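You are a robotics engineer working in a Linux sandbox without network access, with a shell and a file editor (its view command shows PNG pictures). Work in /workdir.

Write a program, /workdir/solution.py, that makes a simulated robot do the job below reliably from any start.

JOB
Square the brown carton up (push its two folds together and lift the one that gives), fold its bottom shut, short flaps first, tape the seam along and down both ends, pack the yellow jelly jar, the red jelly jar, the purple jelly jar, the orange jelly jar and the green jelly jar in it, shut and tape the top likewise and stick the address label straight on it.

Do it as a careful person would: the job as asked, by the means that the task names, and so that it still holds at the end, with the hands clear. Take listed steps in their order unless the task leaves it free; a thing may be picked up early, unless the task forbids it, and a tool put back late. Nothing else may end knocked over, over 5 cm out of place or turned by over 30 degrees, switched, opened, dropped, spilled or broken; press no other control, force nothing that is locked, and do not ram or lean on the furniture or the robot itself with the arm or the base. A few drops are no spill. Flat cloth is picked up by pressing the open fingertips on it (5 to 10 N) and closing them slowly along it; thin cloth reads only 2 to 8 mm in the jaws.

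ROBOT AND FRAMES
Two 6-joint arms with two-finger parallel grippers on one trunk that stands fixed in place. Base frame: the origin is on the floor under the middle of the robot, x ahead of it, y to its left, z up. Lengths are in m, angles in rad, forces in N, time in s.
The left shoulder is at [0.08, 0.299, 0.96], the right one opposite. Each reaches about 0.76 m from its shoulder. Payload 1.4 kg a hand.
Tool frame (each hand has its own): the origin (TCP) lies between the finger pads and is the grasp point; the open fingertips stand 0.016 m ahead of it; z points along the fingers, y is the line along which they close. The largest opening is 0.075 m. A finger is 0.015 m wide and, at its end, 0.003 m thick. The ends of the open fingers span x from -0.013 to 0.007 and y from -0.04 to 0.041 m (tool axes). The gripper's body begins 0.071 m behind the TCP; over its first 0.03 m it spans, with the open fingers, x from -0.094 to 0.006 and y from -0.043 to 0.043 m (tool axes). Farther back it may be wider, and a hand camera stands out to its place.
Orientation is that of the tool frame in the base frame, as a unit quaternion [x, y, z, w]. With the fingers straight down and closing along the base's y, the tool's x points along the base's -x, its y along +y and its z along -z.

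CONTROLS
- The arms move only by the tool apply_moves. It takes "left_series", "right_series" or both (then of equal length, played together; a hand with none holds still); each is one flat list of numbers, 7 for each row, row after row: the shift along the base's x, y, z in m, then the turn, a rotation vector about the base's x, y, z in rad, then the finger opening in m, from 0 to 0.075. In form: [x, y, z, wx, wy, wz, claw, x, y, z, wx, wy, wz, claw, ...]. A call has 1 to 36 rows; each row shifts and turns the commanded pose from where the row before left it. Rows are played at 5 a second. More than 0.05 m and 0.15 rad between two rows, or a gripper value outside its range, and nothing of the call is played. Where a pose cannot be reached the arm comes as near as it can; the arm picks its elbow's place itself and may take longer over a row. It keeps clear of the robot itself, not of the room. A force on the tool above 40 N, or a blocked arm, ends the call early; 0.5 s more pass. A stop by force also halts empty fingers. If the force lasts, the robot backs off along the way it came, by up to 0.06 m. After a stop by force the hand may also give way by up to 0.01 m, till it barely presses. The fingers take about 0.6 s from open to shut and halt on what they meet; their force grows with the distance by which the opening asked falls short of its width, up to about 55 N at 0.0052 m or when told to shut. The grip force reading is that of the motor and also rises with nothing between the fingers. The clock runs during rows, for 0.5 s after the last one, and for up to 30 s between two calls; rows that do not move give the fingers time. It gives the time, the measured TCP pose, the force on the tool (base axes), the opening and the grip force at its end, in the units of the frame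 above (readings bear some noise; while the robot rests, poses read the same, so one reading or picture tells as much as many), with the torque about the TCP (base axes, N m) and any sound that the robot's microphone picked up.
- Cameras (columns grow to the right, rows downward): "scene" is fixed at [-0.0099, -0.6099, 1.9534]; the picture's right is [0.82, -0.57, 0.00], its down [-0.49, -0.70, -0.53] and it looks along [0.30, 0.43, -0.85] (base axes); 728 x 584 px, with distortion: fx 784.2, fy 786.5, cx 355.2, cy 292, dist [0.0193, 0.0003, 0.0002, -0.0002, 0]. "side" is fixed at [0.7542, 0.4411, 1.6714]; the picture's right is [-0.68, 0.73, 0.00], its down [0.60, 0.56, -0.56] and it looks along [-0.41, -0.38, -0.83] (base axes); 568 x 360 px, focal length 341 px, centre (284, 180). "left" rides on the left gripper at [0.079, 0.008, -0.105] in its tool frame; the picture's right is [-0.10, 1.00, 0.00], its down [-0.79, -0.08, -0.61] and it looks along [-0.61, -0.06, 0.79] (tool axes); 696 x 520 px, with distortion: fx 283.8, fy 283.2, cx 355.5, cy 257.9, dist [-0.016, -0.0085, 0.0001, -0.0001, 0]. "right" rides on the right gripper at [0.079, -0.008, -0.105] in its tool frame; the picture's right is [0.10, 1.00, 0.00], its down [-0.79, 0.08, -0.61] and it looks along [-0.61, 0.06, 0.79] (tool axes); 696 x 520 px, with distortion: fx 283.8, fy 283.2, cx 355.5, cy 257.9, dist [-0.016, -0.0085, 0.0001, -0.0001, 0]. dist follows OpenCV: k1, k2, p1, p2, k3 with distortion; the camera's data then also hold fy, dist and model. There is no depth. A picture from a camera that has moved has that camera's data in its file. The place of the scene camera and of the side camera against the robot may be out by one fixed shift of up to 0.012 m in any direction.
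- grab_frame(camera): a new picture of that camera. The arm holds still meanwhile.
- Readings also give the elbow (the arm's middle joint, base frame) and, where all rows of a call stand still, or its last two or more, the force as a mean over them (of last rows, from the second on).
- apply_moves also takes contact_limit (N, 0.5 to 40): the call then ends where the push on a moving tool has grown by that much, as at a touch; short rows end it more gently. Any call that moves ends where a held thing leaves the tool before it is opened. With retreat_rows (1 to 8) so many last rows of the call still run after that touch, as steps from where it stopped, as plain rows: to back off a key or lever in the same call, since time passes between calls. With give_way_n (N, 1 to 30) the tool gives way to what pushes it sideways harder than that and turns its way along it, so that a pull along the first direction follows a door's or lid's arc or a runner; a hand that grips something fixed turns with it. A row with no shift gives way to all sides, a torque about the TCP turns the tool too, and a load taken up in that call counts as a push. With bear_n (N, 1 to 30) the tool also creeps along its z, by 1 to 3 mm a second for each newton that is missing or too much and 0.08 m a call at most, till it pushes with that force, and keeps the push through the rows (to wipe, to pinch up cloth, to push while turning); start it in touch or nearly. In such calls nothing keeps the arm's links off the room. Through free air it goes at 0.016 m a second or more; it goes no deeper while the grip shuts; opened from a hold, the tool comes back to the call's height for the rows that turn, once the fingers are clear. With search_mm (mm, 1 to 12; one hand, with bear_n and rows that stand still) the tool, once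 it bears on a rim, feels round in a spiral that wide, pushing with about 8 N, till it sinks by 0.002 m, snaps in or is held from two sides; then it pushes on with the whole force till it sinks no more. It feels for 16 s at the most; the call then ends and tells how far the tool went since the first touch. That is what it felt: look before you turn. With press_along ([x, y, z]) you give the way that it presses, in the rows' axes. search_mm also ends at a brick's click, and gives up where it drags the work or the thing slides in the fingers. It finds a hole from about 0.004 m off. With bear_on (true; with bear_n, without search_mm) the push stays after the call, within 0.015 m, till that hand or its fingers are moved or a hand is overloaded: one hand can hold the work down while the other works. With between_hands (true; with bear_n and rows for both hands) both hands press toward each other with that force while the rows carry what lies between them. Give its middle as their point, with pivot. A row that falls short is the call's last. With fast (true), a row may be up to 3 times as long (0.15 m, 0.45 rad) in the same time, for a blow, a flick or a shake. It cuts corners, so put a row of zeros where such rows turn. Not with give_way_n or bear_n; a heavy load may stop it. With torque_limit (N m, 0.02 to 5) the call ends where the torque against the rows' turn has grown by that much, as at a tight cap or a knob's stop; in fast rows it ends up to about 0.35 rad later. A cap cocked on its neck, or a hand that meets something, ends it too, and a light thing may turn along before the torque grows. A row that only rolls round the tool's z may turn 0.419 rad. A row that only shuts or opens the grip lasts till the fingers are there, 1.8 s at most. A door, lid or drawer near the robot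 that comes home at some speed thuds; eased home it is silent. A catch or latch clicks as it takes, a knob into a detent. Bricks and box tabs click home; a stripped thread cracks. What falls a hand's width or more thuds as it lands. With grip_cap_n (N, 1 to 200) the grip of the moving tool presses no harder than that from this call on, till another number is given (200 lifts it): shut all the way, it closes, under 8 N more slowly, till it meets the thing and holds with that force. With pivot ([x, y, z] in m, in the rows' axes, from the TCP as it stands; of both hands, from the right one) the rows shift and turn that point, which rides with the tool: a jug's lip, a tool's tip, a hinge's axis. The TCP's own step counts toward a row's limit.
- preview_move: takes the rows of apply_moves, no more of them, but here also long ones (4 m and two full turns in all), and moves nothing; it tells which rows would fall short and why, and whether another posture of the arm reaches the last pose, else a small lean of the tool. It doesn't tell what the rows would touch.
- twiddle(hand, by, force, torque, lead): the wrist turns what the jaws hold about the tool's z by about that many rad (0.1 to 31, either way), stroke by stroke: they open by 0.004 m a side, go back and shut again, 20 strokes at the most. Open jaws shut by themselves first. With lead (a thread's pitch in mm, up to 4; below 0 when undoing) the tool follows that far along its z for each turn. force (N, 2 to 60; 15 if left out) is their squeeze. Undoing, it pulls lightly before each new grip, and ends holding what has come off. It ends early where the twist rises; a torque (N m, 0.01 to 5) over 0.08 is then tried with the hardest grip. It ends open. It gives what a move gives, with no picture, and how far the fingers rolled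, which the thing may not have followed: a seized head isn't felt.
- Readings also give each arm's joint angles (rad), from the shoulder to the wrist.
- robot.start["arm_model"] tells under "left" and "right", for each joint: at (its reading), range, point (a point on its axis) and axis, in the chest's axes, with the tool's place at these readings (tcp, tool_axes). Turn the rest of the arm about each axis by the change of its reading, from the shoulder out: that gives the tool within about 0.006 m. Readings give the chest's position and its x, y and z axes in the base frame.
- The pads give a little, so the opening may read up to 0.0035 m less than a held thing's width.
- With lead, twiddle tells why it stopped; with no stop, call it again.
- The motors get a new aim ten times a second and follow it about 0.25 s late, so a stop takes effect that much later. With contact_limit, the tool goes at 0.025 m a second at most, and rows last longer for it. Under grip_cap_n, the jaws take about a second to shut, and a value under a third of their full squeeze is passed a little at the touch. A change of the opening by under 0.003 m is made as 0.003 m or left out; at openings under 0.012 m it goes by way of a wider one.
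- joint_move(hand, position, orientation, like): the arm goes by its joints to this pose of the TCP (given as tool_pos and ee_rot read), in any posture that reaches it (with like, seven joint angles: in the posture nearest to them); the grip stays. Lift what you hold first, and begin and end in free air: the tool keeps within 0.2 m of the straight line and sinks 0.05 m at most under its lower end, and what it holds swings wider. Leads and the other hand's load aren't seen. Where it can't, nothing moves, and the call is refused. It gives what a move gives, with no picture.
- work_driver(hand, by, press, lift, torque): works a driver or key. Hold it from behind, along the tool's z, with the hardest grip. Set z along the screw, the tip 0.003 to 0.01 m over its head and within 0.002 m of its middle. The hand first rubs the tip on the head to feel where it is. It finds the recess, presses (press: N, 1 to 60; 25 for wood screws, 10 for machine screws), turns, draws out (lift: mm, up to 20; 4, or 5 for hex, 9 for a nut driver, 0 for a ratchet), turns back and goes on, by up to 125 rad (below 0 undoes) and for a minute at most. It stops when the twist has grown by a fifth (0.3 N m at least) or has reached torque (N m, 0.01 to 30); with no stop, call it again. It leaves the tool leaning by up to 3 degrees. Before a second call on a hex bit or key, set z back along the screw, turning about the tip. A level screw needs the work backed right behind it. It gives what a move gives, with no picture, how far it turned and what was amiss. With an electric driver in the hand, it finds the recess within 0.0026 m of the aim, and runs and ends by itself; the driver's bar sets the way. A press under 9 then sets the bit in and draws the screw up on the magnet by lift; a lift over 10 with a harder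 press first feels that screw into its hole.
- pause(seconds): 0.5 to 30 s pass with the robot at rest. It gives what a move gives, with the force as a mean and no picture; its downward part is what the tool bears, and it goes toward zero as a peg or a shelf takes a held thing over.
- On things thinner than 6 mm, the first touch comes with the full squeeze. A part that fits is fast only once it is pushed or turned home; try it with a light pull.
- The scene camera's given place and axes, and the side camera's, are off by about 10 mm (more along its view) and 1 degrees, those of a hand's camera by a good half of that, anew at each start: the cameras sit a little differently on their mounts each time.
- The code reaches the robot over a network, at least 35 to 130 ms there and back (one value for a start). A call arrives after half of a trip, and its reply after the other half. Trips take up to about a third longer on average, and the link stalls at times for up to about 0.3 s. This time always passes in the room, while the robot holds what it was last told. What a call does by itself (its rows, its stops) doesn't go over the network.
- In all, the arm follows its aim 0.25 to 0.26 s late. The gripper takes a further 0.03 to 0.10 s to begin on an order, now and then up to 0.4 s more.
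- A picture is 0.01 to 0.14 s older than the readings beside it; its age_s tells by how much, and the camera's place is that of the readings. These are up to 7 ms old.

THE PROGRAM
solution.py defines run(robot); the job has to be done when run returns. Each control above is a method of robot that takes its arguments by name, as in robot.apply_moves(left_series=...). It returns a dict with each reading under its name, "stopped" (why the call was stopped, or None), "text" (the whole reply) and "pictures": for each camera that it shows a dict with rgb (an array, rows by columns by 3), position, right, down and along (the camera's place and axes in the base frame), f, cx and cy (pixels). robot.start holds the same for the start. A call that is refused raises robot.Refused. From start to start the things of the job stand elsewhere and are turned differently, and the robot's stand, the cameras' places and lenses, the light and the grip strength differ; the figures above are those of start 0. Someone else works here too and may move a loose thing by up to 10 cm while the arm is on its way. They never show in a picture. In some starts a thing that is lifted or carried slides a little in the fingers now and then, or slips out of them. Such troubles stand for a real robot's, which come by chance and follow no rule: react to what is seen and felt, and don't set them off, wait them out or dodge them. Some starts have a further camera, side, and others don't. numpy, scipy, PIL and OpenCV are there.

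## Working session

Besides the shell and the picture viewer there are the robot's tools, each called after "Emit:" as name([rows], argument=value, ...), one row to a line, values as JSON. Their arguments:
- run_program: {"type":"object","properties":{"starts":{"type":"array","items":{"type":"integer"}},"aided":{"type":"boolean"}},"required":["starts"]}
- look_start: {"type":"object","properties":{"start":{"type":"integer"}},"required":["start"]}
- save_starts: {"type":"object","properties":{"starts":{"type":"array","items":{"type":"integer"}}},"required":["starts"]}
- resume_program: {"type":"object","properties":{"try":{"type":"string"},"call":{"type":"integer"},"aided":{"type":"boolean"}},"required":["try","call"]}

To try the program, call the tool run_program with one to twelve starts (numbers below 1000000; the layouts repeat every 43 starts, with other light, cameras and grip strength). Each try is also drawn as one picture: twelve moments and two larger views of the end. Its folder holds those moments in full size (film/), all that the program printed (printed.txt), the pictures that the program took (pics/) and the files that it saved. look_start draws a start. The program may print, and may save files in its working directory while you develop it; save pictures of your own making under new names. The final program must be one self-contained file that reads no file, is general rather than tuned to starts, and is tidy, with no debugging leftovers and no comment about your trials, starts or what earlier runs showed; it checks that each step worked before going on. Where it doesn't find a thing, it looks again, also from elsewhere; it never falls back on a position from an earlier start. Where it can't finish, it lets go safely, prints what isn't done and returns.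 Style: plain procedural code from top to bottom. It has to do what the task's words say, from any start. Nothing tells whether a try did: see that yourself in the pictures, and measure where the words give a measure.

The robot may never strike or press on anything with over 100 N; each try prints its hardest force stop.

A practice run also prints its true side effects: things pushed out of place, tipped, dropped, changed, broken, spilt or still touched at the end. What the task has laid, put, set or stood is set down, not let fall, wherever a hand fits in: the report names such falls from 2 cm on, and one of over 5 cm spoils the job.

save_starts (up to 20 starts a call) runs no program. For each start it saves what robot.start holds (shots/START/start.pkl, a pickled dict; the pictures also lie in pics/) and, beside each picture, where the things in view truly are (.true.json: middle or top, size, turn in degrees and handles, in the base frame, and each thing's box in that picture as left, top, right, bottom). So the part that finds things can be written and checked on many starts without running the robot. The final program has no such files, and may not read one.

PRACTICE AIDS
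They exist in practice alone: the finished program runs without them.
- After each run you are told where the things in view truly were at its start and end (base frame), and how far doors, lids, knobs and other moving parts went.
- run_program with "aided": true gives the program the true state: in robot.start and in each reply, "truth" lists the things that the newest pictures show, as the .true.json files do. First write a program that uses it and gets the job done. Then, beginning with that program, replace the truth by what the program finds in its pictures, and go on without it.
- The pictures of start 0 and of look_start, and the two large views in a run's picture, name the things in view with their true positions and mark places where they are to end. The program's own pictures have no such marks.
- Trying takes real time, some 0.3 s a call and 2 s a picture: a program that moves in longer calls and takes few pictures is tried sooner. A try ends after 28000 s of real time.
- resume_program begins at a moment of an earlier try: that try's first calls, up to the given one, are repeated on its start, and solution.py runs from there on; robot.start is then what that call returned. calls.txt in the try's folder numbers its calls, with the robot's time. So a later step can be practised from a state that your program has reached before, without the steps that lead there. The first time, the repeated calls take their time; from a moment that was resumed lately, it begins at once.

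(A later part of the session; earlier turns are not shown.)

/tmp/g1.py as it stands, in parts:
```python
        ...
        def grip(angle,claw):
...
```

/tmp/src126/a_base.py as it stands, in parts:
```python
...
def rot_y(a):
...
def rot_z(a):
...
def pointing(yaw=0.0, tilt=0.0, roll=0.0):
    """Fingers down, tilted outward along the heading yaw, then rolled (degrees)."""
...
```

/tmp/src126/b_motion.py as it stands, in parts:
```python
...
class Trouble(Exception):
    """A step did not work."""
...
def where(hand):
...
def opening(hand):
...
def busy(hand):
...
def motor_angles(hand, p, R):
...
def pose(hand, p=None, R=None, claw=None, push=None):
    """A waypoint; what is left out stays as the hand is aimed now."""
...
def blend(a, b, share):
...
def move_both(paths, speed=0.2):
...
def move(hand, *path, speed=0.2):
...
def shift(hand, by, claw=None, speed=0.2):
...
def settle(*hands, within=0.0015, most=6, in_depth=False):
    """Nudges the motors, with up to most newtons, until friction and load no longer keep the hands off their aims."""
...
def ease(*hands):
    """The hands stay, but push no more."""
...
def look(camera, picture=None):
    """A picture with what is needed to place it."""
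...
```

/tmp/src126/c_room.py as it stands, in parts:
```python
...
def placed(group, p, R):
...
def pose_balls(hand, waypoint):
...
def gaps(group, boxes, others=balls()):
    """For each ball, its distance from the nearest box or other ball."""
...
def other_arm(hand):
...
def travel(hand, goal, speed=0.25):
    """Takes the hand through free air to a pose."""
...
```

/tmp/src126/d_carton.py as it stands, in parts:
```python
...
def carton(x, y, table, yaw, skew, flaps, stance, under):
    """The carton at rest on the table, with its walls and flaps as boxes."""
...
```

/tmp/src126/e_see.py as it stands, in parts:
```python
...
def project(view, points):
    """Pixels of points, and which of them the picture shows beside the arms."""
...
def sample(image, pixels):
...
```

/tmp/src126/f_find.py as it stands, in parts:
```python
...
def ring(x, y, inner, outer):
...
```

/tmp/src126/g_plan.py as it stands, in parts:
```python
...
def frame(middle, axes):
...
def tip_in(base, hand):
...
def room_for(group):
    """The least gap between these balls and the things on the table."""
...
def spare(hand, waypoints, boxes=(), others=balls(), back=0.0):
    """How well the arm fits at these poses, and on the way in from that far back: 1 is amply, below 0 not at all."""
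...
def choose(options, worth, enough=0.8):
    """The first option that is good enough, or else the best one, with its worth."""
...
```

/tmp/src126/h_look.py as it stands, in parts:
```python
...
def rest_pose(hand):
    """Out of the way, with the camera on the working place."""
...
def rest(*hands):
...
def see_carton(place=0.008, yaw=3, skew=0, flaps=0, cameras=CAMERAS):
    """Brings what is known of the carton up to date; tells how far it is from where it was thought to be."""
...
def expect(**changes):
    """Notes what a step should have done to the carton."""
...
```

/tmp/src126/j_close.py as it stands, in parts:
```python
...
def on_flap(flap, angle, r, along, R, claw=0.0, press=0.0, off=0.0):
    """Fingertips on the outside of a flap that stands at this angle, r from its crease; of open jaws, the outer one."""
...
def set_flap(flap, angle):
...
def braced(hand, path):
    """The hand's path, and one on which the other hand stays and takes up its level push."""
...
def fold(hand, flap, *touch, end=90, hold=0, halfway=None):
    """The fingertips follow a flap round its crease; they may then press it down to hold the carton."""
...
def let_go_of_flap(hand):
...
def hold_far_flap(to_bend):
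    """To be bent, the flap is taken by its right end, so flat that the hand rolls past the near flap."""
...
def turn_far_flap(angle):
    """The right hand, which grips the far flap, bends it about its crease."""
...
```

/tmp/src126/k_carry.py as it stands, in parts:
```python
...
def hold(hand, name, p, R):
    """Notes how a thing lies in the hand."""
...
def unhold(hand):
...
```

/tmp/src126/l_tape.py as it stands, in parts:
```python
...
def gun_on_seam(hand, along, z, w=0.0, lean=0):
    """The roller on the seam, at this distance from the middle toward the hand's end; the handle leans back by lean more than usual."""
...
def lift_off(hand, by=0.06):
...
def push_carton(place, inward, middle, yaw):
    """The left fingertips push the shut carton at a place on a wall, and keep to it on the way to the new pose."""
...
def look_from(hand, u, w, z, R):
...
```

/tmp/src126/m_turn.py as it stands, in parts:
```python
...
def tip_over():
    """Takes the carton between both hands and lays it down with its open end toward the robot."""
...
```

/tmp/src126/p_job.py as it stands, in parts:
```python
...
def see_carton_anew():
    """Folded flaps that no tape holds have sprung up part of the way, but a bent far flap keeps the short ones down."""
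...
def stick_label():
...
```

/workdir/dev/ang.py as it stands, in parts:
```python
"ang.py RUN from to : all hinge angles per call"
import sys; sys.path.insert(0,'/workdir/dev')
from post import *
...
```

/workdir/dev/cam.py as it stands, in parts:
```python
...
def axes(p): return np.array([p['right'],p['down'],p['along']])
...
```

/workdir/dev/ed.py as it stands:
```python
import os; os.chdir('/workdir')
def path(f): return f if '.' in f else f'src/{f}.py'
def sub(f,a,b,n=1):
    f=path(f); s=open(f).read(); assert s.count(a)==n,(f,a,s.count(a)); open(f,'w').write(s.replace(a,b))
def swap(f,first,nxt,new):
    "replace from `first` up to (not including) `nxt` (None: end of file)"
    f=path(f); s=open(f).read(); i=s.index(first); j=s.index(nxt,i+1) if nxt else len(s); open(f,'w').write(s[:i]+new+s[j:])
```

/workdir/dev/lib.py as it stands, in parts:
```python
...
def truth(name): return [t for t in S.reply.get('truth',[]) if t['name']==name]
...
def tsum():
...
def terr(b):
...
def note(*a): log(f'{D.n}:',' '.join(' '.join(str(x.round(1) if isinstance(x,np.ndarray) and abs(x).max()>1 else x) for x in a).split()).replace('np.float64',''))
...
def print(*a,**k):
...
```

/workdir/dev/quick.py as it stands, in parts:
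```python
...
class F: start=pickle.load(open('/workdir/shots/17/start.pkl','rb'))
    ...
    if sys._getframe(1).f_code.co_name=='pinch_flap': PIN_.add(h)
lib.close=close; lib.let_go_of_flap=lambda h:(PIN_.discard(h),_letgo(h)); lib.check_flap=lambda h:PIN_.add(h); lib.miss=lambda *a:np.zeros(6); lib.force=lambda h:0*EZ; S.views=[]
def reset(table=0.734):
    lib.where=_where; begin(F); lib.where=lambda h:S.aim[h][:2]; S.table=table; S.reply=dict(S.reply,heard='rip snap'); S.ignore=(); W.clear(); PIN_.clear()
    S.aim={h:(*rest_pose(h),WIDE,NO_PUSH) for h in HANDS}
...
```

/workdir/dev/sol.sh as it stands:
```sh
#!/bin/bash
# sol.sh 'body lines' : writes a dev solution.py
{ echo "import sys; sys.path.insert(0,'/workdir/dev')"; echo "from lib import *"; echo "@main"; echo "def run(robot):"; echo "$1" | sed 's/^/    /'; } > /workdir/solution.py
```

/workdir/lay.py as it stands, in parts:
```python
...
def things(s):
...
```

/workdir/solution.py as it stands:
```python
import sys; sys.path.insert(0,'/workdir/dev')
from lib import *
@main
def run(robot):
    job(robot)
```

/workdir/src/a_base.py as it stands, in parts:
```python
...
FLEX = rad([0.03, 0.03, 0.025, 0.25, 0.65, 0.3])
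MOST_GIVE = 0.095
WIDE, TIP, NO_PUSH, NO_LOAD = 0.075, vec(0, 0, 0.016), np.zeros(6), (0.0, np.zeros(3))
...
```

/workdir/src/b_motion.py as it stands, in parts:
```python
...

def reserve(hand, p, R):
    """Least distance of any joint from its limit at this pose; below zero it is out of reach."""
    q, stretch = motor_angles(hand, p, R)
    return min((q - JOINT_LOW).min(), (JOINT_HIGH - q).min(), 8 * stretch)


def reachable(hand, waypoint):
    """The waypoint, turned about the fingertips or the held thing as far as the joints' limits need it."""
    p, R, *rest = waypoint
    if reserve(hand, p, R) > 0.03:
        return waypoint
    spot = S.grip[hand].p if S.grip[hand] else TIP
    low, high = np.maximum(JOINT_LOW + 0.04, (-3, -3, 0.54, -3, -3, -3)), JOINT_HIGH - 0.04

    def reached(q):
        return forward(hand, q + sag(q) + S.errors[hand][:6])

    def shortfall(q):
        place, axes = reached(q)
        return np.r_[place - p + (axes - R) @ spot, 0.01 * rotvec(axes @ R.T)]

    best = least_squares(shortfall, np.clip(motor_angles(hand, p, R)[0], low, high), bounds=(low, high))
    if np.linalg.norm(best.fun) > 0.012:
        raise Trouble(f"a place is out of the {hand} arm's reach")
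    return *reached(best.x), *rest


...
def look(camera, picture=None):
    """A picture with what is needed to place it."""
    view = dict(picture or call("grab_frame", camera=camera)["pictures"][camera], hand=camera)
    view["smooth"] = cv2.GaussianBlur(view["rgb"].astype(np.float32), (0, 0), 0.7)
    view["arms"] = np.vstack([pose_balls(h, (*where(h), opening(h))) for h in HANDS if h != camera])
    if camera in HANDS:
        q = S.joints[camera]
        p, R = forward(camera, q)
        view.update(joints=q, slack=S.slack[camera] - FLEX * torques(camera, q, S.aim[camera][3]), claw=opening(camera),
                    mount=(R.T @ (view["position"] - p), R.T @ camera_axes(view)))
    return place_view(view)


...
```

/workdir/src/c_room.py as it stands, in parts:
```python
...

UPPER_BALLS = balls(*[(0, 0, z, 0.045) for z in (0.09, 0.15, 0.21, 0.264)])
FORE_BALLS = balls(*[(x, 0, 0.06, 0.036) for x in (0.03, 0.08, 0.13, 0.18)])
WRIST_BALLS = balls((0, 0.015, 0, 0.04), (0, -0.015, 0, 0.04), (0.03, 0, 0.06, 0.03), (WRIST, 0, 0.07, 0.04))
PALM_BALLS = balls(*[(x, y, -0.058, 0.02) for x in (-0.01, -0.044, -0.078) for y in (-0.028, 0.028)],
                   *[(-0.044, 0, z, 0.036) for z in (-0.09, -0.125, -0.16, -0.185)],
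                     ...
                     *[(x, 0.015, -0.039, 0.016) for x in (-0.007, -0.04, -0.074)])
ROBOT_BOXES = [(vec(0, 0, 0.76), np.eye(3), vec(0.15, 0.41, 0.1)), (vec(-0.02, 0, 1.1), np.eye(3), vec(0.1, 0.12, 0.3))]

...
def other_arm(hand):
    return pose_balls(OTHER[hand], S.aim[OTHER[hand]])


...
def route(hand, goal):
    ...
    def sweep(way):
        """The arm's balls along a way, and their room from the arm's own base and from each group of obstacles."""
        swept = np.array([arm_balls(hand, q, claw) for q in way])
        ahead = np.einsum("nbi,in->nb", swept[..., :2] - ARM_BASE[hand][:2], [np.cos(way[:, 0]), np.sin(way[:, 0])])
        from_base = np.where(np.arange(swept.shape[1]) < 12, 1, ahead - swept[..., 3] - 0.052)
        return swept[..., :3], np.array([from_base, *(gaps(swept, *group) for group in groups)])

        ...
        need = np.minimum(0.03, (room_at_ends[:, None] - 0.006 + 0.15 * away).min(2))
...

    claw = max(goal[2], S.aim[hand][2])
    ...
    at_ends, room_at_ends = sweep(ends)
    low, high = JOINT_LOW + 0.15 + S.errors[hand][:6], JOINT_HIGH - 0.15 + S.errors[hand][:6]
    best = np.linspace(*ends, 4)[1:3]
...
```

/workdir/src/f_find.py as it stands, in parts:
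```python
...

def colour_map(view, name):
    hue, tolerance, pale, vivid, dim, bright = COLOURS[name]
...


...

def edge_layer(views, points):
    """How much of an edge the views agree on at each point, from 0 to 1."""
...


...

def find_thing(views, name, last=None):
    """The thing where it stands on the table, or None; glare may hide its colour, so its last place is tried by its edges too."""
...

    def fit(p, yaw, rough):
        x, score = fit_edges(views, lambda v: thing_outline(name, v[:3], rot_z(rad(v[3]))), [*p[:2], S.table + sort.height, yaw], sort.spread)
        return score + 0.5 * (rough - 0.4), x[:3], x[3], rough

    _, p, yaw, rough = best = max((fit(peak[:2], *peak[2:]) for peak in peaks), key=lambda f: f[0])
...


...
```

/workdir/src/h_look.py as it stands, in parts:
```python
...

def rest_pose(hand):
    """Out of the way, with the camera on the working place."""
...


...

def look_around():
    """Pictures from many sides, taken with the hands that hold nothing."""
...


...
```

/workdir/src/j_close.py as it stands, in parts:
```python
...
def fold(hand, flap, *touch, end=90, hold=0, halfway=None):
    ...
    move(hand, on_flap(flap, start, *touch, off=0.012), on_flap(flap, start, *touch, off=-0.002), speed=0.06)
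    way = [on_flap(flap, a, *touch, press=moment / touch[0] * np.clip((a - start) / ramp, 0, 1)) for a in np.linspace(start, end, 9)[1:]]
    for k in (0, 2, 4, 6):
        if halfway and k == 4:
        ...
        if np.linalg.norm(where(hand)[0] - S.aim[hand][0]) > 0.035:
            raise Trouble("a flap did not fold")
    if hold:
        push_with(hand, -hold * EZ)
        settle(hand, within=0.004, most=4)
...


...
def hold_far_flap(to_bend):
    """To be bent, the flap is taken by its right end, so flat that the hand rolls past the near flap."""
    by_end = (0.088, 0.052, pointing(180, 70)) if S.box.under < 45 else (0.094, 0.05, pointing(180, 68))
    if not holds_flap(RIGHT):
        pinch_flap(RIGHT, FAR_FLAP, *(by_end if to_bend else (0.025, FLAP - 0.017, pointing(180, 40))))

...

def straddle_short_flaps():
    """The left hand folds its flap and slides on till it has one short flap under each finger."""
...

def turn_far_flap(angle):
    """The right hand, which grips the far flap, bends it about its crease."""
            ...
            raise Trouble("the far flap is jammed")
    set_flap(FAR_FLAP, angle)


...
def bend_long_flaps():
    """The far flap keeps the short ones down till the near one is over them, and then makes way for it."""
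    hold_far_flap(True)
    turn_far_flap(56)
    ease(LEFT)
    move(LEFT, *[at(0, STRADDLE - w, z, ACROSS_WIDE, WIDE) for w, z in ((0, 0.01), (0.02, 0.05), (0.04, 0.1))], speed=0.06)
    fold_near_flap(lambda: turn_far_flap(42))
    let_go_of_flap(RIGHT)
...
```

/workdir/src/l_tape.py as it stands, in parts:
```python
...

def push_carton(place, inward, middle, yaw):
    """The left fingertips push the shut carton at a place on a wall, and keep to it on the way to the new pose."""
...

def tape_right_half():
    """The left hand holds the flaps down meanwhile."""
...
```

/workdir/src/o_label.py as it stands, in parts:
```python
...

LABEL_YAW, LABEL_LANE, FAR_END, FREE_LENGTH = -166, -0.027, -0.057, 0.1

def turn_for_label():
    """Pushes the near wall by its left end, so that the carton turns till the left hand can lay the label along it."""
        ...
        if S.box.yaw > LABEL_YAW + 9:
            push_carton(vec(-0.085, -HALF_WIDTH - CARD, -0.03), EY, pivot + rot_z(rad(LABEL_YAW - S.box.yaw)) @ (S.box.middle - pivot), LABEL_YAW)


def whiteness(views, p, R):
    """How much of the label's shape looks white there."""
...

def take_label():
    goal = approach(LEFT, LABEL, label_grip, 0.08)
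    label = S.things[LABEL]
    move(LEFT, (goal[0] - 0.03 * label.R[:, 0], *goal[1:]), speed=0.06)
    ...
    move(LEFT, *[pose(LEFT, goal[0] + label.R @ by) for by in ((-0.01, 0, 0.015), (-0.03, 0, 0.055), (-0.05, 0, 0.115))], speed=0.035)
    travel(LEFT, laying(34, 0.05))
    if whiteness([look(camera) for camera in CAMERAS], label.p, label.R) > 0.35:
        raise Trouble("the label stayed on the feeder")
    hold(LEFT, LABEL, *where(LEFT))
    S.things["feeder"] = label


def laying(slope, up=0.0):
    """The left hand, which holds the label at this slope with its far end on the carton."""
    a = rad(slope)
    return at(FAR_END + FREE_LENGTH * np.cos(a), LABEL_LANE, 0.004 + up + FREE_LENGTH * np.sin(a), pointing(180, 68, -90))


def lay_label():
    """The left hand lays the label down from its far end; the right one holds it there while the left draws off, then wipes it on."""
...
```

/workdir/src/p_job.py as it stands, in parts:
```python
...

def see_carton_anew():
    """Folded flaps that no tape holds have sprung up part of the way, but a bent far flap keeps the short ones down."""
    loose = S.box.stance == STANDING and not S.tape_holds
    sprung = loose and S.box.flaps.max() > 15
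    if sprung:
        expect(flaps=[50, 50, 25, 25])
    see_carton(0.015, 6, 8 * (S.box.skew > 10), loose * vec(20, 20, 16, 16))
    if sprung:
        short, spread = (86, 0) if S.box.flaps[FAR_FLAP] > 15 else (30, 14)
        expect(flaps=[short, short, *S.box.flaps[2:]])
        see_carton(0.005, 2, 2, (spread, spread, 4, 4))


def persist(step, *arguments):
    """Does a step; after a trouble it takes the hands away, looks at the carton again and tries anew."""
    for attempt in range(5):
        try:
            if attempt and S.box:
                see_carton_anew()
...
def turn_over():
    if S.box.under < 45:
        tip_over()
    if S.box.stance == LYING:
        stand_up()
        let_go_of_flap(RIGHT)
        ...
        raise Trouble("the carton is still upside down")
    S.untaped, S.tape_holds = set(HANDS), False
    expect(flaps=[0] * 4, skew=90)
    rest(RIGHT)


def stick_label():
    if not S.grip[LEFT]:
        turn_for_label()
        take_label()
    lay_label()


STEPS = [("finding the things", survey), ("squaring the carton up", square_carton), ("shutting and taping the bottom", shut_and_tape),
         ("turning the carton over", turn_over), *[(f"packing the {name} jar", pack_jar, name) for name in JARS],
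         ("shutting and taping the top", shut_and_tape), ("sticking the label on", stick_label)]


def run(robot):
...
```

```bash
cd /workdir && grep -n "JOINT_LOW\|JOINT_HIGH\|colour_map\|push_carton" src/* dev/*.py | cut -c1-170; cat > /tmp/e1.py <<'E'
import sys; sys.path.insert(0,'/workdir/dev')
from ed import *
# limits
sub('b_motion','''def reserve(hand, p, R):''','''def limits(hand, margin=0.0):
    """The motors' least and greatest angles; a joint that lies beyond its reading meets its stop early."""
    offset = 1.4 * S.errors[hand][:6]
    return JOINT_LOW + margin - np.minimum(offset, 0), JOINT_HIGH - margin - np.maximum(offset, 0)


def reserve(hand, p, R):''')
sub('b_motion','''    q, stretch = motor_angles(hand, p, R)
    return min((q - JOINT_LOW).min(), (JOINT_HIGH - q).min(), 8 * stretch)''','''    (q, stretch), (low, high) = motor_angles(hand, p, R), limits(hand)
    return min((q - low).min(), (high - q).min(), 8 * stretch)''')
sub('b_motion','''    low, high = np.maximum(JOINT_LOW + 0.04, (-3, -3, 0.54, -3, -3, -3)), JOINT_HIGH - 0.04
''','''    low, high = limits(hand, 0.04)
    low[2] = STRETCHED
''')
sub('a_base','MOST_GIVE = 0.095','MOST_GIVE, STRETCHED = 0.095, 0.54')
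sub('c_room','low, high = JOINT_LOW + 0.15 + S.errors[hand][:6], JOINT_HIGH - 0.15 + S.errors[hand][:6]','low, high = limits(hand, 0.15) + S.errors[hand][:6]')
sub('c_room','(0, 0, z, 0.045)','(0, 0, z, 0.07)')
sub('c_room','vec(0.15, 0.41, 0.1))','vec(0.158, 0.41, 0.108))')
sub('b_motion','''    view["arms"] = np.vstack([pose_balls(h, (*where(h), opening(h))) for h in HANDS if h != camera])
''','''    view["arms"] = np.vstack([pose_balls(h, (*where(h), opening(h))) for h in HANDS if h != camera])
    view["arms"][:, 3] = view["arms"][:, 3].clip(0, 0.045)
''')
sub('b_motion','''set(HANDS), False
''','''set(HANDS), False
    S.bent, S.label_on, S.attempt = np.zeros(4), False, 0
''')
# flaps
sub('j_close','''    way = [on_flap(flap, a, *touch, press=moment / touch[0] * np.clip((a - start) / ramp, 0, 1)) for a in np.linspace(start, end, 9)[1:]]
''','''    angles = np.linspace(start, end, 9)[1:]
    way = [on_flap(flap, a, *touch, press=moment / touch[0] * np.clip((a - start) / ramp, 0, 1)) for a in angles]
''')
sub('j_close','''            raise Trouble("a flap did not fold")
''','''            raise Trouble("a flap did not fold")
        S.bent[flap] = max(S.bent[flap], angles[k + 1])
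''')
sub('j_close','''    set_flap(FAR_FLAP, angle)
''','''    S.bent[FAR_FLAP] = max(S.bent[FAR_FLAP], angle)
    set_flap(FAR_FLAP, angle)
''')
sub('j_close','''    by_end = (0.088, 0.052, pointing(180, 70)) if S.box.under < 45 else (0.094, 0.05, pointing(180, 68))
''','''    by_end = 0.091 if S.box.under < 45 else 0.1, 0.052, pointing(180, 70)
''')
swap('j_close','def straddle_short_flaps','def turn_far_flap','''def straddling():
    """The left hand with one short flap under each finger."""
    return at(0, STRADDLE, -0.005, ACROSS_WIDE, WIDE, (0, 0, -4.5))


def straddle_short_flaps():
    """The left hand folds its flap and slides on till it holds the right one too."""
    let_go_of_flap(LEFT)
    touch = 0.065, STRADDLE, rot_y(-rad(10)) @ ACROSS_WIDE, WIDE
    travel(LEFT, on_flap(LEFT_FLAP, FLAP_REST, *touch, off=0.025))
    see_carton(0.005, 2, 1, (6, 4, 2, 2))
    fold(LEFT, LEFT_FLAP, *touch, end=92)
    for _ in range(3):
        move_both(braced(LEFT, [at(0, STRADDLE, 0.005, touch[2], WIDE, (1, 0, -3.2))]), speed=0.02)
        settle(LEFT, within=0.002, most=2)
        see_carton(0.006, 2, 0, 2)
        note("slid", tip_in(S.box, LEFT) * 1000, tip_in(S.box, RIGHT) * 1000, terr(S.box), tsum())
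        if tip_in(S.box, LEFT)[0] > -0.005:
            break
    move_both(braced(LEFT, [straddling()]), speed=0.02)
    settle(LEFT, within=0.002, most=2)
    ease(RIGHT)
    move(RIGHT, at(0.11, 0, 0.02, pointing(188, 68)), at(0.15, 0.02, 0.06, pointing(180, 68), 0.04), speed=0.07)
    expect(flaps=[98, 98, *S.box.flaps[2:]])
    see_carton(0.005, 2, 0, 2)
    note("straddle", tip_in(S.box, LEFT) * 1000, terr(S.box), tsum())


def press_short_flaps():
    """They lie under the bent far flap already; the left hand comes down on them from above."""
    travel(LEFT, at(0, STRADDLE - 0.02, 0.06, ACROSS_WIDE, WIDE))
    move(LEFT, at(0, STRADDLE, 0.01, ACROSS_WIDE, WIDE), straddling(), speed=0.04)
    expect(flaps=[98, 98, *S.box.flaps[2:]])


''')
sub('j_close','''    hold_far_flap(True)
    turn_far_flap(56)
''','''    hold_far_flap(True)
    move(LEFT, straddling(), speed=0.02)
    settle(LEFT, within=0.002, most=3)
    turn_far_flap(47 if S.bent[FAR_FLAP] and S.attempt % 2 else 56)
''')
swap('p_job','def see_carton_anew','def persist','''def see_carton_anew():
    """Bent flaps that no tape holds have sprung half way up, but a bent far flap keeps the short ones down."""
    loose = S.box.stance == STANDING and not S.tape_holds
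    if loose:
        expect(flaps=S.bent / 2)
    if loose and S.bent[FAR_FLAP]:
        expect(flaps=[86, 86, *S.box.flaps[2:]])
    see_carton(0.015, 6, 8 * (S.box.skew > 10), 10 * loose)
    if loose and S.box.flaps[FAR_FLAP] > 15:
        expect(flaps=[86, 86, *S.box.flaps[2:]])
        see_carton(0.005, 2, 2, (0, 0, 4, 4))


''')
sub('p_job','''    for attempt in range(5):
        try:
            if attempt and S.box:''','''    for S.attempt in range(5):
        try:
            if S.attempt and S.box:''')
sub('p_job','''    S.untaped, S.tape_holds = set(HANDS), False
''','''    S.untaped, S.tape_holds, S.bent = set(HANDS), False, np.zeros(4)
''')
sub('p_job','''    if S.box.under < 45:
        tip_over()
''','''    if S.box.under < 45:
        push_away()
        tip_over()
''')
swap('p_job','def stick_label','STEPS =','''def stick_label():
    if not (S.grip[LEFT] or S.label_on):
        push_away()
        push_to_the_left()
        turn_for_label()
        take_label()
    if not S.label_on:
        lay_label()
    wipe_label()


''')
# pushing
swap('l_tape','def push_carton','def tape_right_half','''def push_carton(hand, place, inward, R, claw, middle, yaw):
    """The fingertips push the shut carton at a place on a wall, and keep to it on the way to the new pose."""
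    def pusher(share, off, up=0.0, press=0):
        base = frame(*blend(start, (middle, rot_z(rad(yaw))), share))
        return on(base, place - (0.004 + off) * inward + up * EZ, R, claw, press * inward)

    start = S.box.middle, S.box.axes
    travel(hand, pusher(0, 0.02, 0.04))
    move(hand, pusher(0, 0.012), pusher(0, 0), *[pusher(share, 0, 0, 2) for share in np.linspace(0.15, 1, 6)], speed=0.04)
    move(hand, pusher(1, 0.015), pusher(1, 0.02, 0.08), speed=0.08)
    expect(x=middle[0], y=middle[1], yaw=yaw)
    rest(hand)
    see_carton(0.012, 6)


def push_back(hand, place, inward, R, slack):
    """Pushes the carton straight toward the working place if it lies more than slack short of it."""
    way = S.box.axes @ inward
    short = (WORKING_PLACES[0][:2] - S.box.middle[:2]) @ way[:2]
    if short > slack and S.box.stance == STANDING and S.box.yaw > -135:
        note("back", hand, short)
        push_carton(hand, place, inward, R, 0.06, S.box.middle + (short - 0.01) * way, S.box.yaw)


def push_away():
    push_back(LEFT, vec(0, -HALF_WIDTH - CARD, -0.055), EY, pointing(90, 40), 0.025)


def push_to_the_left():
    push_back(RIGHT, vec(HALF_LENGTH + CARD, 0, -0.04), -EX, STEADYING, 0.04)


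def make_room():
    """Pushes the carton to the right if the feeder leaves the gun no room at its left end."""
    for _ in range(2):
        if room_for(placed(GUN_NOSE, *gun_on_seam(LEFT, 0.15, -LEG))) < 0.01 and S.box.middle[1] > -0.05:
            note("room")
            rest(RIGHT)
            push_carton(LEFT, vec(-HALF_LENGTH - CARD, -0.055, -0.018), EX, ACROSS_FLAT, 0.0, S.box.middle + (0.005, -0.055, 0), S.box.yaw)


''')
sub('o_label','''            push_carton(vec(-0.085, -HALF_WIDTH - CARD, -0.03), EY, pivot + rot_z(rad(LABEL_YAW - S.box.yaw)) @ (S.box.middle - pivot), LABEL_YAW)
''','''            middle = pivot + rot_z(rad(LABEL_YAW - S.box.yaw)) @ (S.box.middle - pivot)
            push_carton(LEFT, vec(-0.085, -HALF_WIDTH - CARD, -0.03), EY, ACROSS_FLAT, 0.0, middle, LABEL_YAW)
''')
sub('o_label','''    travel(LEFT, laying(34, 0.05))
    if whiteness([look(camera) for camera in CAMERAS], label.p, label.R) > 0.35:
        raise Trouble("the label stayed on the feeder")
    hold(LEFT, LABEL, *where(LEFT))
    S.things["feeder"] = label
''','''    hold(LEFT, LABEL, *where(LEFT))
    S.things["feeder"] = label
    travel(LEFT, laying(34, 0.05))
    if whiteness([look(camera) for camera in CAMERAS], label.p, label.R) > 0.35:
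        unhold(LEFT)
        S.things[LABEL] = S.things.pop("feeder")
        raise Trouble("the label stayed on the feeder")
''')
swap('o_label','def lay_label',None,'''def press_label():
    """The right fingertips come down on the label's far end and wipe on to its middle."""
    R, _ = choose([pointing(h, t, r) for t in (35, 25, 45) for h in (230, 215, 245) for r in (0, 90, -90)],
                  lambda R: spare(RIGHT, [at(FAR_END + s, LABEL_LANE, z, R) for s, z in ((0.02, 0.04), (0.05, 0.006))], (), other_arm(RIGHT)))
    note("wiper", _, [(t.get("centre"), t.get("yaw"), t.get("tilt")) for t in truth(LABEL)])
    travel(RIGHT, at(FAR_END + 0.015, LABEL_LANE, 0.046, R))
    settle(RIGHT)
    move(RIGHT, wiping(0.015, 0), wiping(0.015, 6), wiping(0.05, 6), wiping(0.05, 11), speed=0.04)


def wiping(along, press):
    return at(FAR_END + along, LABEL_LANE, 0.006, S.box.axes.T @ S.aim[RIGHT][1], 0.0, (0, 0, -press))


def lay_label():
    """The left hand lays the label down from its far end; the right one holds it there while the left draws off."""
    see_carton(0.004, 1)
    travel(LEFT, laying(34, 0.03), speed=0.1)
    settle(LEFT)
    move(LEFT, *[laying(slope) for slope in (34, 25, 15, 6)], speed=0.04)
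    settle(LEFT)
    press_label()
    unhold(LEFT)
    S.label_on = True
    move(LEFT, *[pose(LEFT, claw=0.012)] * 3)
    back, place = S.box.axes[:, 0], S.aim[LEFT][0]
    move(LEFT, pose(LEFT, place + 0.035 * back), pose(LEFT, place + 0.04 * back + 0.04 * EZ), speed=0.03)
    shift(LEFT, vec(0, 0.1, 0.04))
    rest(LEFT)


def wipe_label():
    if not busy(RIGHT):
        press_label()
    move(RIGHT, wiping(0.05, 5), wiping(0.108, 5), speed=0.04)
    lift_off(RIGHT)
    rest(RIGHT)
    view = look_from(LEFT, -0.02, -0.02, 0.08, pointing(120, 25))
    see_carton(0.005, 2)
    note("label", truth(LABEL), [t.get("yaw") for t in truth("brown carton")])
    if whiteness([view], S.box.middle + S.box.axes @ (0, LABEL_LANE, CARD), S.box.axes) < 0.4:
        raise Trouble("the label is not on the carton")
''')
# finder
swap('f_find','def colour_map','def edge_layer','''def likeness(rgb, name):
    hue, tolerance, pale, vivid, dim, bright = COLOURS[name]
    h, s, v = cv2.split(cv2.cvtColor(rgb / 255, cv2.COLOR_RGB2HSV))
    margins = [(tolerance - abs((h - hue + 180) % 360 - 180)) / 4, (s - pale) / 0.1, (vivid - s) / 0.1, (v - dim) / 0.1, (bright - v) / 0.1]
    return np.clip(0.5 + np.min(margins, axis=0), 0, 1)


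def colour_layer(views, points, name):
    """How many of the views that show each point give it that colour, as a share."""
    total, count = 0, 0.3
    for view in views:
        pixels, shown = project(view, points)
        total, count = total + shown * likeness(sample(view["smooth"], pixels), name), count + shown
    return total / count


''')
sub('f_find','''def find_thing(views''','''def lid_bonus(views, name, p):
    """A little for a lid at this place that has the jar's colour; much below zero if it has another jar's."""
    shares = {jar: colour_layer(views, (p + ring(0, 0, 0, 0.018) + JAR_HEIGHT * EZ)[None], jar).mean() for jar in JARS}
    lead = shares.pop(name) - max(shares.values())
    return min(0.15 * lead, 1.5 * (lead + 0.1))


def find_thing(views''')
sub('f_find','''        return score + 0.5 * (rough - 0.4), x[:3], x[3], rough
''','''        return score + 0.5 * (rough - 0.4) + (name in JARS and lid_bonus(views, name, x[:3])), x[:3], x[3], rough
''')
E
python3 /tmp/e1.py && grep -n "likeness" src/*
```

```text
src/a_base.py:77:JOINT_LOW = vec(-2.5, -1.536, 0.035, -1.536, -1.536, -2.059)
src/a_base.py:78:JOINT_HIGH = vec(2.5, 2.059, 3.054, 1.536, 1.536, 2.059)
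src/b_motion.py:83:    return min((q - JOINT_LOW).min(), (JOINT_HIGH - q).min(), 8 * stretch)
src/b_motion.py:92:    low, high = np.maximum(JOINT_LOW + 0.04, (-3, -3, 0.54, -3, -3, -3)), JOINT_HIGH - 0.04
src/b_motion.py:127:    return forward(hand, np.clip(q + S.trim[hand], JOINT_LOW, JOINT_HIGH))
src/c_room.py:81:    low, high = JOINT_LOW + 0.15 + S.errors[hand][:6], JOINT_HIGH - 0.15 + S.errors[hand][:6]
src/f_find.py:12:def colour_map(view, name):
src/f_find.py:24:        total, count = total + shown * sample(colour_map(view, name), pixels), count + shown
src/l_tape.py:168:def push_carton(place, inward, middle, yaw):
src/l_tape.py:189:            push_carton(vec(-HALF_LENGTH - CARD, -0.055, -0.018), EX, S.box.middle + (0.005, -0.055, 0), S.box.yaw)
src/o_label.py:14:            push_carton(vec(-0.085, -HALF_WIDTH - CARD, -0.03), EY, pivot + rot_z(rad(LABEL_YAW - S.box.yaw)) @ (S.box.middle - pivot), LABEL_YAW)
dev/lib.py:141:        q,st=motor_angles(hand,*w[:2]); m=np.minimum(q-JOINT_LOW,JOINT_HIGH-q); g=pose_balls(hand,w); s=f'r{reserve(hand,*w[:2]):.2f}j{m.argmin() if m.min(
dev/search1.py:5:    q,st=inverse(h,p,R); return min((q-JOINT_LOW).min(),(JOINT_HIGH-q).min(),8*st-0.1)
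dev/search2.py:5:    q,st=inverse(h,p,R); return min((q-JOINT_LOW).min(),(JOINT_HIGH-q).min(),8*st-0.1)
dev/search3.py:4:    q,st=inverse(h,p,R); return min((q-JOINT_LOW).min(),(JOINT_HIGH-q).min(),8*st-0.1)
dev/search4.py:5:    q,st=inverse(h,p,R); return min((q-JOINT_LOW).min(),(JOINT_HIGH-q).min(),8*st-0.1)
dev/search5.py:5:    q,st=inverse(h,p,R); return min((q-JOINT_LOW).min(),(JOINT_HIGH-q).min(),8*st-0.1)
src/a_base.py:167:    likeness = a[1] @ b[1].T
src/a_base.py:168:    rows, best = np.arange(len(likeness)), likeness.argmax(1)
src/a_base.py:169:    mutual = likeness.argmax(0)[best] == rows
src/a_base.py:170:    first = likeness[rows, best].copy()
src/a_base.py:171:    likeness[rows, best] = 0
src/a_base.py:172:    keep = np.flatnonzero(mutual & (1 - first < 0.6 * (1 - likeness.max(1))))
src/f_find.py:12:def likeness(rgb, name):
src/f_find.py:24:        total, count = total + shown * likeness(sample(view["smooth"], pixels), name), count + shown
```

```bash
cd /workdir && sed -i 's/def likeness(rgb/def colour_match(rgb/; s/shown \* likeness(/shown * colour_match(/' src/f_find.py && python3 - <<'E'
import sys; sys.path.insert(0,'/workdir/dev')
from ed import *
sub('dev/allq.py',"    S.ignore=();","    if os.environ.get('OFF'):\n        for h in HANDS: S.errors[h][3:6]=rad(np.random.default_rng(s+100*len(h)).uniform(-5,5,3))\n    S.ignore=();")
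sub('dev/quick.py',"lib.check_flap=lambda h:PIN_.add(h);","lib.check_flap=lambda h:PIN_.add(h); lib.tip_in=lambda b,h:(S.aim[h][0]+S.aim[h][1]@TIP-b.middle)@b.axes;")
E
(OFF=1 python3 dev/allq.py 0 2 4 6 7 9 10 11 13 19 23 29 > /tmp/q1.txt &  python3 dev/refind.py 126_start45 126_start53 > /tmp/r1.txt; wait); cat /tmp/q1.txt /tmp/r1.txt
```

```text
0 park yellow left 0 [0.4  0.31 0.73] 1  stand_jar.l[T-3] tip_over.l[B-3] take_jar.r[r-0.05 B-15] lay_label.l[R-21] 7s
2 park purple left 52 [0.47 0.23 0.73] 1  approach.r[r-0.05] approach.l[r-0.04] take_jar.l[r-0.06 B-16] stand_jar.l[T-3] take_jar.r[r-0.07 B-15] lay_label.l[R-21] 9s
4 slide [  0.02   0.04 -20.  ] 0.88  approach.r[r-0.08] tip_over.r[r-0.04] take_jar.l[r-0.06 B-15] take_jar.r[r-0.10 B-15] lay_label.l[R-21] 11s
6 park yellow left 0 [0.37 0.33 0.73] 1  take_jar.l[r-0.04 B-15] stand_jar.l[T-3] approach.r[r-0.07] take_jar.r[r-0.08 B-15] lay_label.l[R-21] 8s
7 slide [  0.     0.06 -20.  ] 1.0; park red left 24 [0.47 0.31 0.73] 0.71  approach.r[r-0.09] approach.l[r-0.06] take_jar.l[r-0.08 B-15] stand_jar.l[T-3] take_jar.r[r-0.10 B-15] lay_label.l[R-21] 19s
9 park yellow left 52 [0.4  0.33 0.73] 1; slide [ 0.   -0.02  0.  ] 1.0; draw; room  approach.l[r-0.06] take_jar.l[r-0.07 B-16] stand_jar.l[T-3] stand_up.r[r-0.11] tip_over.l[B-12] lay_label.l[R-17] 9s
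10 slide [  0.02   0.   -10.  ] 1.0  approach.r[r-0.08] take_jar.r[r-0.09 B-15] lay_label.l[R-21] 8s
11 park yellow left 0 [0.47 0.31 0.73] 1; park red left 0 [0.37 0.31 0.73] 1; slide [  0.    0.1 -40. ] 0.81  approach.l[r-0.10] take_jar.l[r-0.11 B-15] stand_jar.l[T-3] stand_up.r[r-0.08] turn_far_flap.r[r-0.05] approach.r[r-0.04] tip_over.r[r-0.05] take_jar.r[r-0.06 B-15] lay_label.l[R-21] 15s
13 park red left 8 [0.4  0.31 0.73] 1; slide [  0.     0.02 -10.  ] 0.9; park green right 20 [ 0.47 -0.54  0.73] 1; room  approach.l[r-0.06] take_jar.l[r-0.08 B-15] stand_jar.l[T-3] stand_up.r[r-0.07] approach.r[r-0.06] hover.l[B-1] tip_over.l[B-10] take_jar.r[r-0.08 B-15] stand_jar.r[T-3] lay_label.l[R-17] 6s
19 park red left 0 [0.47 0.41 0.73] 1; park yellow left 0 [0.37 0.41 0.73] 0.81; slide [  0.04   0.   -20.  ] 1.0; draw; room; room  approach.l[r-0.10] take_jar.l[r-0.11 B-15] stand_jar.l[T-3] stand_up.r[r-0.06] look_from.l[r-0.09] tip_over.l[B-12] take_jar.r[r-0.04 B-15] push_carton.l[r-0.06] 7s
23 slide [ 0.04  0.   13.5 ] -0.16; slide [0. 0. 0.] 0.14; room  open_carton.r[r-0.04 O-12] approach.r[r-0.12] tip_over.l[B-6] tip_over.r[r-0.08] take_jar.l[r-0.06 B-15] take_jar.r[r-0.13 B-15] lay_label.l[R-17] 39s
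29 park red left 0 [0.47 0.33 0.73] 1; park yellow left 0 [0.37 0.31 0.73] 1; slide [  0.     0.02 -10.  ] 0.81; draw; place 0.4 -0.0 -113; park green right 24 [ 0.47 -0.63  0.73] 0.79; room  approach.l[r-0.07] take_jar.l[r-0.08 B-15] stand_jar.l[T-3] stand_up.r[r-0.07] turn_far_flap.r[r-0.04] hover.l[B-9] tip_over.r[r-0.19] take_jar.r[r-0.06 B-15] stand_jar.r[T-3] push_carton.l[B-6] lay_label.l[R-17] 4s
126_start45 fla .74/ tap .95/.82(.67,-.35,4) add 1.12/.83(.59,.29,-1) gre 1.21/1.03(.53,-.47) pur .81/.62(.68,.15) red 1.15/1.01(.38,.34) yel 1.22/1.07(.42,.47) ora 1.22/1.07(.40,-.49) 69s
126_start53 fla .66/ tap .89/.76(.69,-.31,-2) add .9/.56(.55,.36,5) gre 1.17/1.01(.43,-.47) pur 1.12/.96(.36,.51) red .96/.76(.48,.51) yel 1.05/.81(.37,.31) ora .78/.45(.55,-.42) 68s
```

```bash
cd /workdir && cat > /tmp/g3.py <<'E'
import sys; sys.path.insert(0,'/workdir/dev')
from quick import *
reset(); S.reply=F.start
for place in ((0.462,-0.03,-166),(0.485,-0.027,-157),(0.495,-0.092,-163),(0.47,-0.02,-160)):
    S.box=carton(*place[:2],S.table,place[2],90,[90]*4,STANDING,90)
    for w in (lib.laying(34,.05),lib.laying(6),(lib.laying(6)[0]+0.035*S.box.axes[:,0],*lib.laying(6)[1:]),(lib.laying(6)[0]+0.04*S.box.axes[:,0]+0.04*EZ,*lib.laying(6)[1:]),(lib.laying(6)[0]+0.04*S.box.axes[:,0]+(0,.1,.08),*lib.laying(6)[1:])):
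        g=pose_balls(LEFT,w); o=''
        for i,B in enumerate(ROBOT_BOXES):
            d=gaps(g,[B]); j=d.argmin(); o+=f' box{i} ball{j} {g[j].round(3)} {d[j]*1000:.0f}'
        d=gaps(g,[],other_arm(LEFT)); print(place,o,'other %d %.0f'%(d.argmin(),d.min()*1000),'res %.2f'%reserve(LEFT,*w[:2]))
E
python3 /tmp/g3.py
```

```text
(0.462, -0.03, -166)  box0 ball0 [0.095 0.236 1.033 0.07 ] 95 box1 ball3 [0.145 0.146 1.173 0.07 ] -0 other 11 10 res 0.42
(0.462, -0.03, -166)  box0 ball21 [ 0.244 -0.102  0.928  0.036] 69 box1 ball2 [0.138 0.146 1.105 0.07 ] -7 other 11 56 res 0.40
(0.462, -0.03, -166)  box0 ball21 [ 0.21  -0.11   0.928  0.036] 44 box1 ball2 [0.126 0.14  1.104 0.07 ] -20 other 11 50 res 0.37
(0.462, -0.03, -166)  box0 ball21 [ 0.205 -0.112  0.968  0.036] 75 box1 ball2 [0.119 0.151 1.116 0.07 ] -20 other 11 26 res 0.37
(0.462, -0.03, -166)  box0 ball25 [0.236 0.129 0.972 0.024] 106 box1 ball3 [0.108 0.208 1.21  0.07 ] 23 other 11 95 res 0.41
(0.485, -0.027, -157)  box0 ball0 [0.105 0.225 1.02  0.07 ] 82 box1 ball2 [0.151 0.148 1.1   0.07 ] 7 other 11 21 res 0.37
(0.485, -0.027, -157)  box0 ball0 [0.106 0.217 1.009 0.07 ] 71 box1 ball1 [0.131 0.173 1.042 0.07 ] 3 other 10 53 res 0.36
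(0.485, -0.027, -157)  box0 ball0 [0.101 0.212 1.006 0.07 ] 68 box1 ball1 [0.123 0.165 1.037 0.07 ] -8 other 10 29 res 0.34
(0.485, -0.027, -157)  box0 ball0 [0.099 0.214 1.011 0.07 ] 73 box1 ball2 [0.14  0.124 1.078 0.07 ] -10 other 10 3 res 0.34
(0.485, -0.027, -157)  box0 ball0 [0.093 0.245 1.038 0.07 ] 100 box1 ball3 [0.136 0.171 1.19  0.07 ] 5 other 11 60 res 0.36
(0.495, -0.092, -163)  box0 ball0 [0.106 0.215 1.007 0.07 ] 69 box1 ball1 [0.131 0.17  1.038 0.07 ] 1 other 10 -5 res 0.19
(0.495, -0.092, -163)  box0 ball0 [0.106 0.209 0.998 0.07 ] 60 box1 ball1 [0.13  0.161 1.023 0.07 ] -5 other 10 26 res 0.30
(0.495, -0.092, -163)  box0 ball0 [0.1   0.206 0.996 0.07 ] 58 box1 ball1 [0.122 0.155 1.02  0.07 ] -16 other 10 5 res 0.25
(0.495, -0.092, -163)  box0 ball0 [0.098 0.207 1.    0.07 ] 62 box1 ball1 [0.119 0.158 1.027 0.07 ] -16 other 10 -26 res 0.21
(0.495, -0.092, -163)  box0 ball0 [0.093 0.236 1.034 0.07 ] 96 box1 ball3 [0.14  0.148 1.176 0.07 ] -4 other 11 21 res 0.38
(0.47, -0.02, -160)  box0 ball0 [0.1   0.231 1.028 0.07 ] 90 box1 ball2 [0.139 0.163 1.118 0.07 ] 3 other 11 12 res 0.38
(0.47, -0.02, -160)  box0 ball0 [0.102 0.221 1.017 0.07 ] 79 box1 ball2 [0.146 0.138 1.092 0.07 ] -2 other 10 56 res 0.37
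(0.47, -0.02, -160)  box0 ball21 [ 0.228 -0.126  0.928  0.036] 56 box1 ball2 [0.135 0.129 1.088 0.07 ] -14 other 10 39 res 0.35
(0.47, -0.02, -160)  box0 ball25 [0.239 0.015 0.932 0.024] 79 box1 ball2 [0.129 0.137 1.099 0.07 ] -18 other 10 16 res 0.35
(0.47, -0.02, -160)  box0 ball0 [0.087 0.251 1.042 0.07 ] 104 box1 ball3 [0.122 0.19  1.202 0.07 ] 11 other 11 77 res 0.37
```

```bash
cd /workdir && python3 - <<'E'
import sys; sys.path.insert(0,'/workdir/dev')
from ed import *
sub('c_room','(0, 0, z, 0.07)','(0, 0, z, 0.045)')
sub('b_motion','''    view["arms"][:, 3] = view["arms"][:, 3].clip(0, 0.045)
''','')
sub('c_room','''    return pose_balls(OTHER[hand], S.aim[OTHER[hand]])
''','''    """Its links count as thicker than they are, as the robot keeps them well apart."""
    group = pose_balls(OTHER[hand], S.aim[OTHER[hand]])
    group[:LINK_BALLS, 3] += 0.025
    return group
''')
sub('c_room','PALM_BALLS = ','LINK_BALLS = len(UPPER_BALLS) + len(FORE_BALLS) + len(WRIST_BALLS)\nPALM_BALLS = ')
sub('c_room','np.arange(swept.shape[1]) < 12','np.arange(swept.shape[1]) < LINK_BALLS')
swap('h_look','def rest_pose','def look_around','''def rest_pose(hand, aside=0.28):
    """Out of the way, with the camera on the working place."""
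    return vec(0.28, aside * SIDE[hand], S.table + 0.27), pointing(-45 * SIDE[hand], 22)


def rest(*hands, aside=0.28):
    for hand in hands:
        travel(hand, pose(hand, *rest_pose(hand, aside), 0.0 if S.grip[hand] else WIDE))


''')
sub('o_label','''def take_label():
''','''def take_label():
    rest(RIGHT, aside=ASIDE)
''')
sub('o_label','''    see_carton(0.004, 1)
    travel(LEFT, laying(34, 0.03)''','''    rest(RIGHT, aside=ASIDE)
    see_carton(0.004, 1)
    travel(LEFT, laying(34, 0.03)''')
sub('o_label','LABEL_YAW, LABEL_LANE, FAR_END, FREE_LENGTH = -166, -0.027, -0.057, 0.1','LABEL_YAW, LABEL_LANE, FAR_END, FREE_LENGTH, ASIDE = -166, -0.027, -0.057, 0.1, 0.4')
E
(OFF=1 python3 dev/allq.py 0 9 13 19 23 29 35 34 > /tmp/q1.txt & python3 dev/dry.py > /tmp/d1.txt 2>&1; wait); cat /tmp/q1.txt | cut -c1-420; tail -30 /tmp/d1.txt | cut -c1-200
```

```text
0 park yellow left 0 [0.4  0.31 0.73] 1  stand_jar.l[T-3] open_carton.r[O-15] tip_over.l[B-3] take_jar.r[r-0.05 B-15] 3s
9 park yellow left 52 [0.4  0.33 0.73] 1; slide [ 0.   -0.02  0.  ] 1.0; draw; room  approach.l[r-0.06] take_jar.l[r-0.07 B-16] stand_jar.l[T-3] open_carton.r[O-10] stand_up.r[r-0.11] tip_over.l[B-12] 3s
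13 park red left 8 [0.4  0.31 0.73] 1; park green right 20 [ 0.47 -0.54  0.73] 1; room  approach.l[r-0.06] take_jar.l[r-0.08 B-15] stand_jar.l[T-3] open_carton.r[O-19] stand_up.r[r-0.09] approach.r[r-0.06] hover.l[B-1] tip_over.l[B-10] take_jar.r[r-0.08 B-15] stand_jar.r[T-3] 3s
19 park red left 0 [0.47 0.41 0.73] 1; park yellow left 0 [0.37 0.41 0.73] 0.81; slide [  0.02   0.   -10.  ] 0.9; draw; room; room  approach.l[r-0.10] take_jar.l[r-0.11 B-15] stand_jar.l[T-3] open_carton.r[O-18] stand_up.r[r-0.08] look_from.l[r-0.09] tip_over.l[B-12] take_jar.r[r-0.04 B-15] push_carton.l[r-0.06] 4s
23 slide [ 0.04  0.   13.5 ] -0.16; slide [0. 0. 0.] 0.14; room  slide_carton.l[O-8] slide_carton.r[O-17] open_carton.r[r-0.04 O-37] approach.r[r-0.12] tip_over.l[B-6] tip_over.r[r-0.08] take_jar.l[r-0.06 B-15] take_jar.r[r-0.13 B-15] 32s
29 park red left 0 [0.47 0.33 0.73] 1; park yellow left 0 [0.37 0.31 0.73] 1; slide [  0.   0. -10.] 0.84; draw; place 0.4 -0.0 -113; park green right 24 [ 0.47 -0.63  0.73] 0.79; room  approach.l[r-0.07] take_jar.l[r-0.08 B-15] stand_jar.l[T-3] open_carton.r[O-13] stand_up.r[r-0.12] turn_far_flap.r[r-0.04] hover.l[B-9] tip_over.r[r-0.19] take_jar.r[r-0.06 B-15] stand_jar.r[T-3] push_carton.l[B-6] 4s
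35 park purple left 0 [0.4  0.31 0.73] 1; park red left 0 [0.47 0.39 0.73] 1; park yellow right 56 [ 0.37 -0.62  0.73] 0.16; slide [0.06 0.   0.  ] 0.89; park green right 32 [ 0.47 -0.64  0.73] 1  approach.l[r-0.10] take_jar.l[r-0.11 B-15] stand_jar.l[T-3] take_jar.r[r-0.05 B-15] stand_jar.r[T-3] open_carton.r[O-10] turn_far_flap.r[r-0.05] tip_over.r[r-0.06] 5s
34 slide [ 0.09  0.08 20.  ] 1.0; park yellow left 24 [0.47 0.21 0.73] 0.91  open_carton.r[O-17] approach.l[r-0.11] take_jar.l[r-0.12 B-15] stand_jar.l[T-3] 13s
end 0 890
travel.l[r0.04 ] travel.r[r0.04 ] together.r[r0.04 ] stand_up.r[r0.10 ] fold.r[r0.04 ] close.l[O-17 B-15] let_go_of_flap.r[r0.11 ] let_go_of_flap.l[r0.10 ] close.r[r0.12 O-18 B-15] turn_far_flap.r[r0.
```

```bash
cd /workdir && rm -rf /tmp/src127 && cp -r src /tmp/src127 && dev/sol.sh "job(robot)" && cat solution.py
```

```text
import sys; sys.path.insert(0,'/workdir/dev')
from lib import *
@main
def run(robot):
    job(robot)
```

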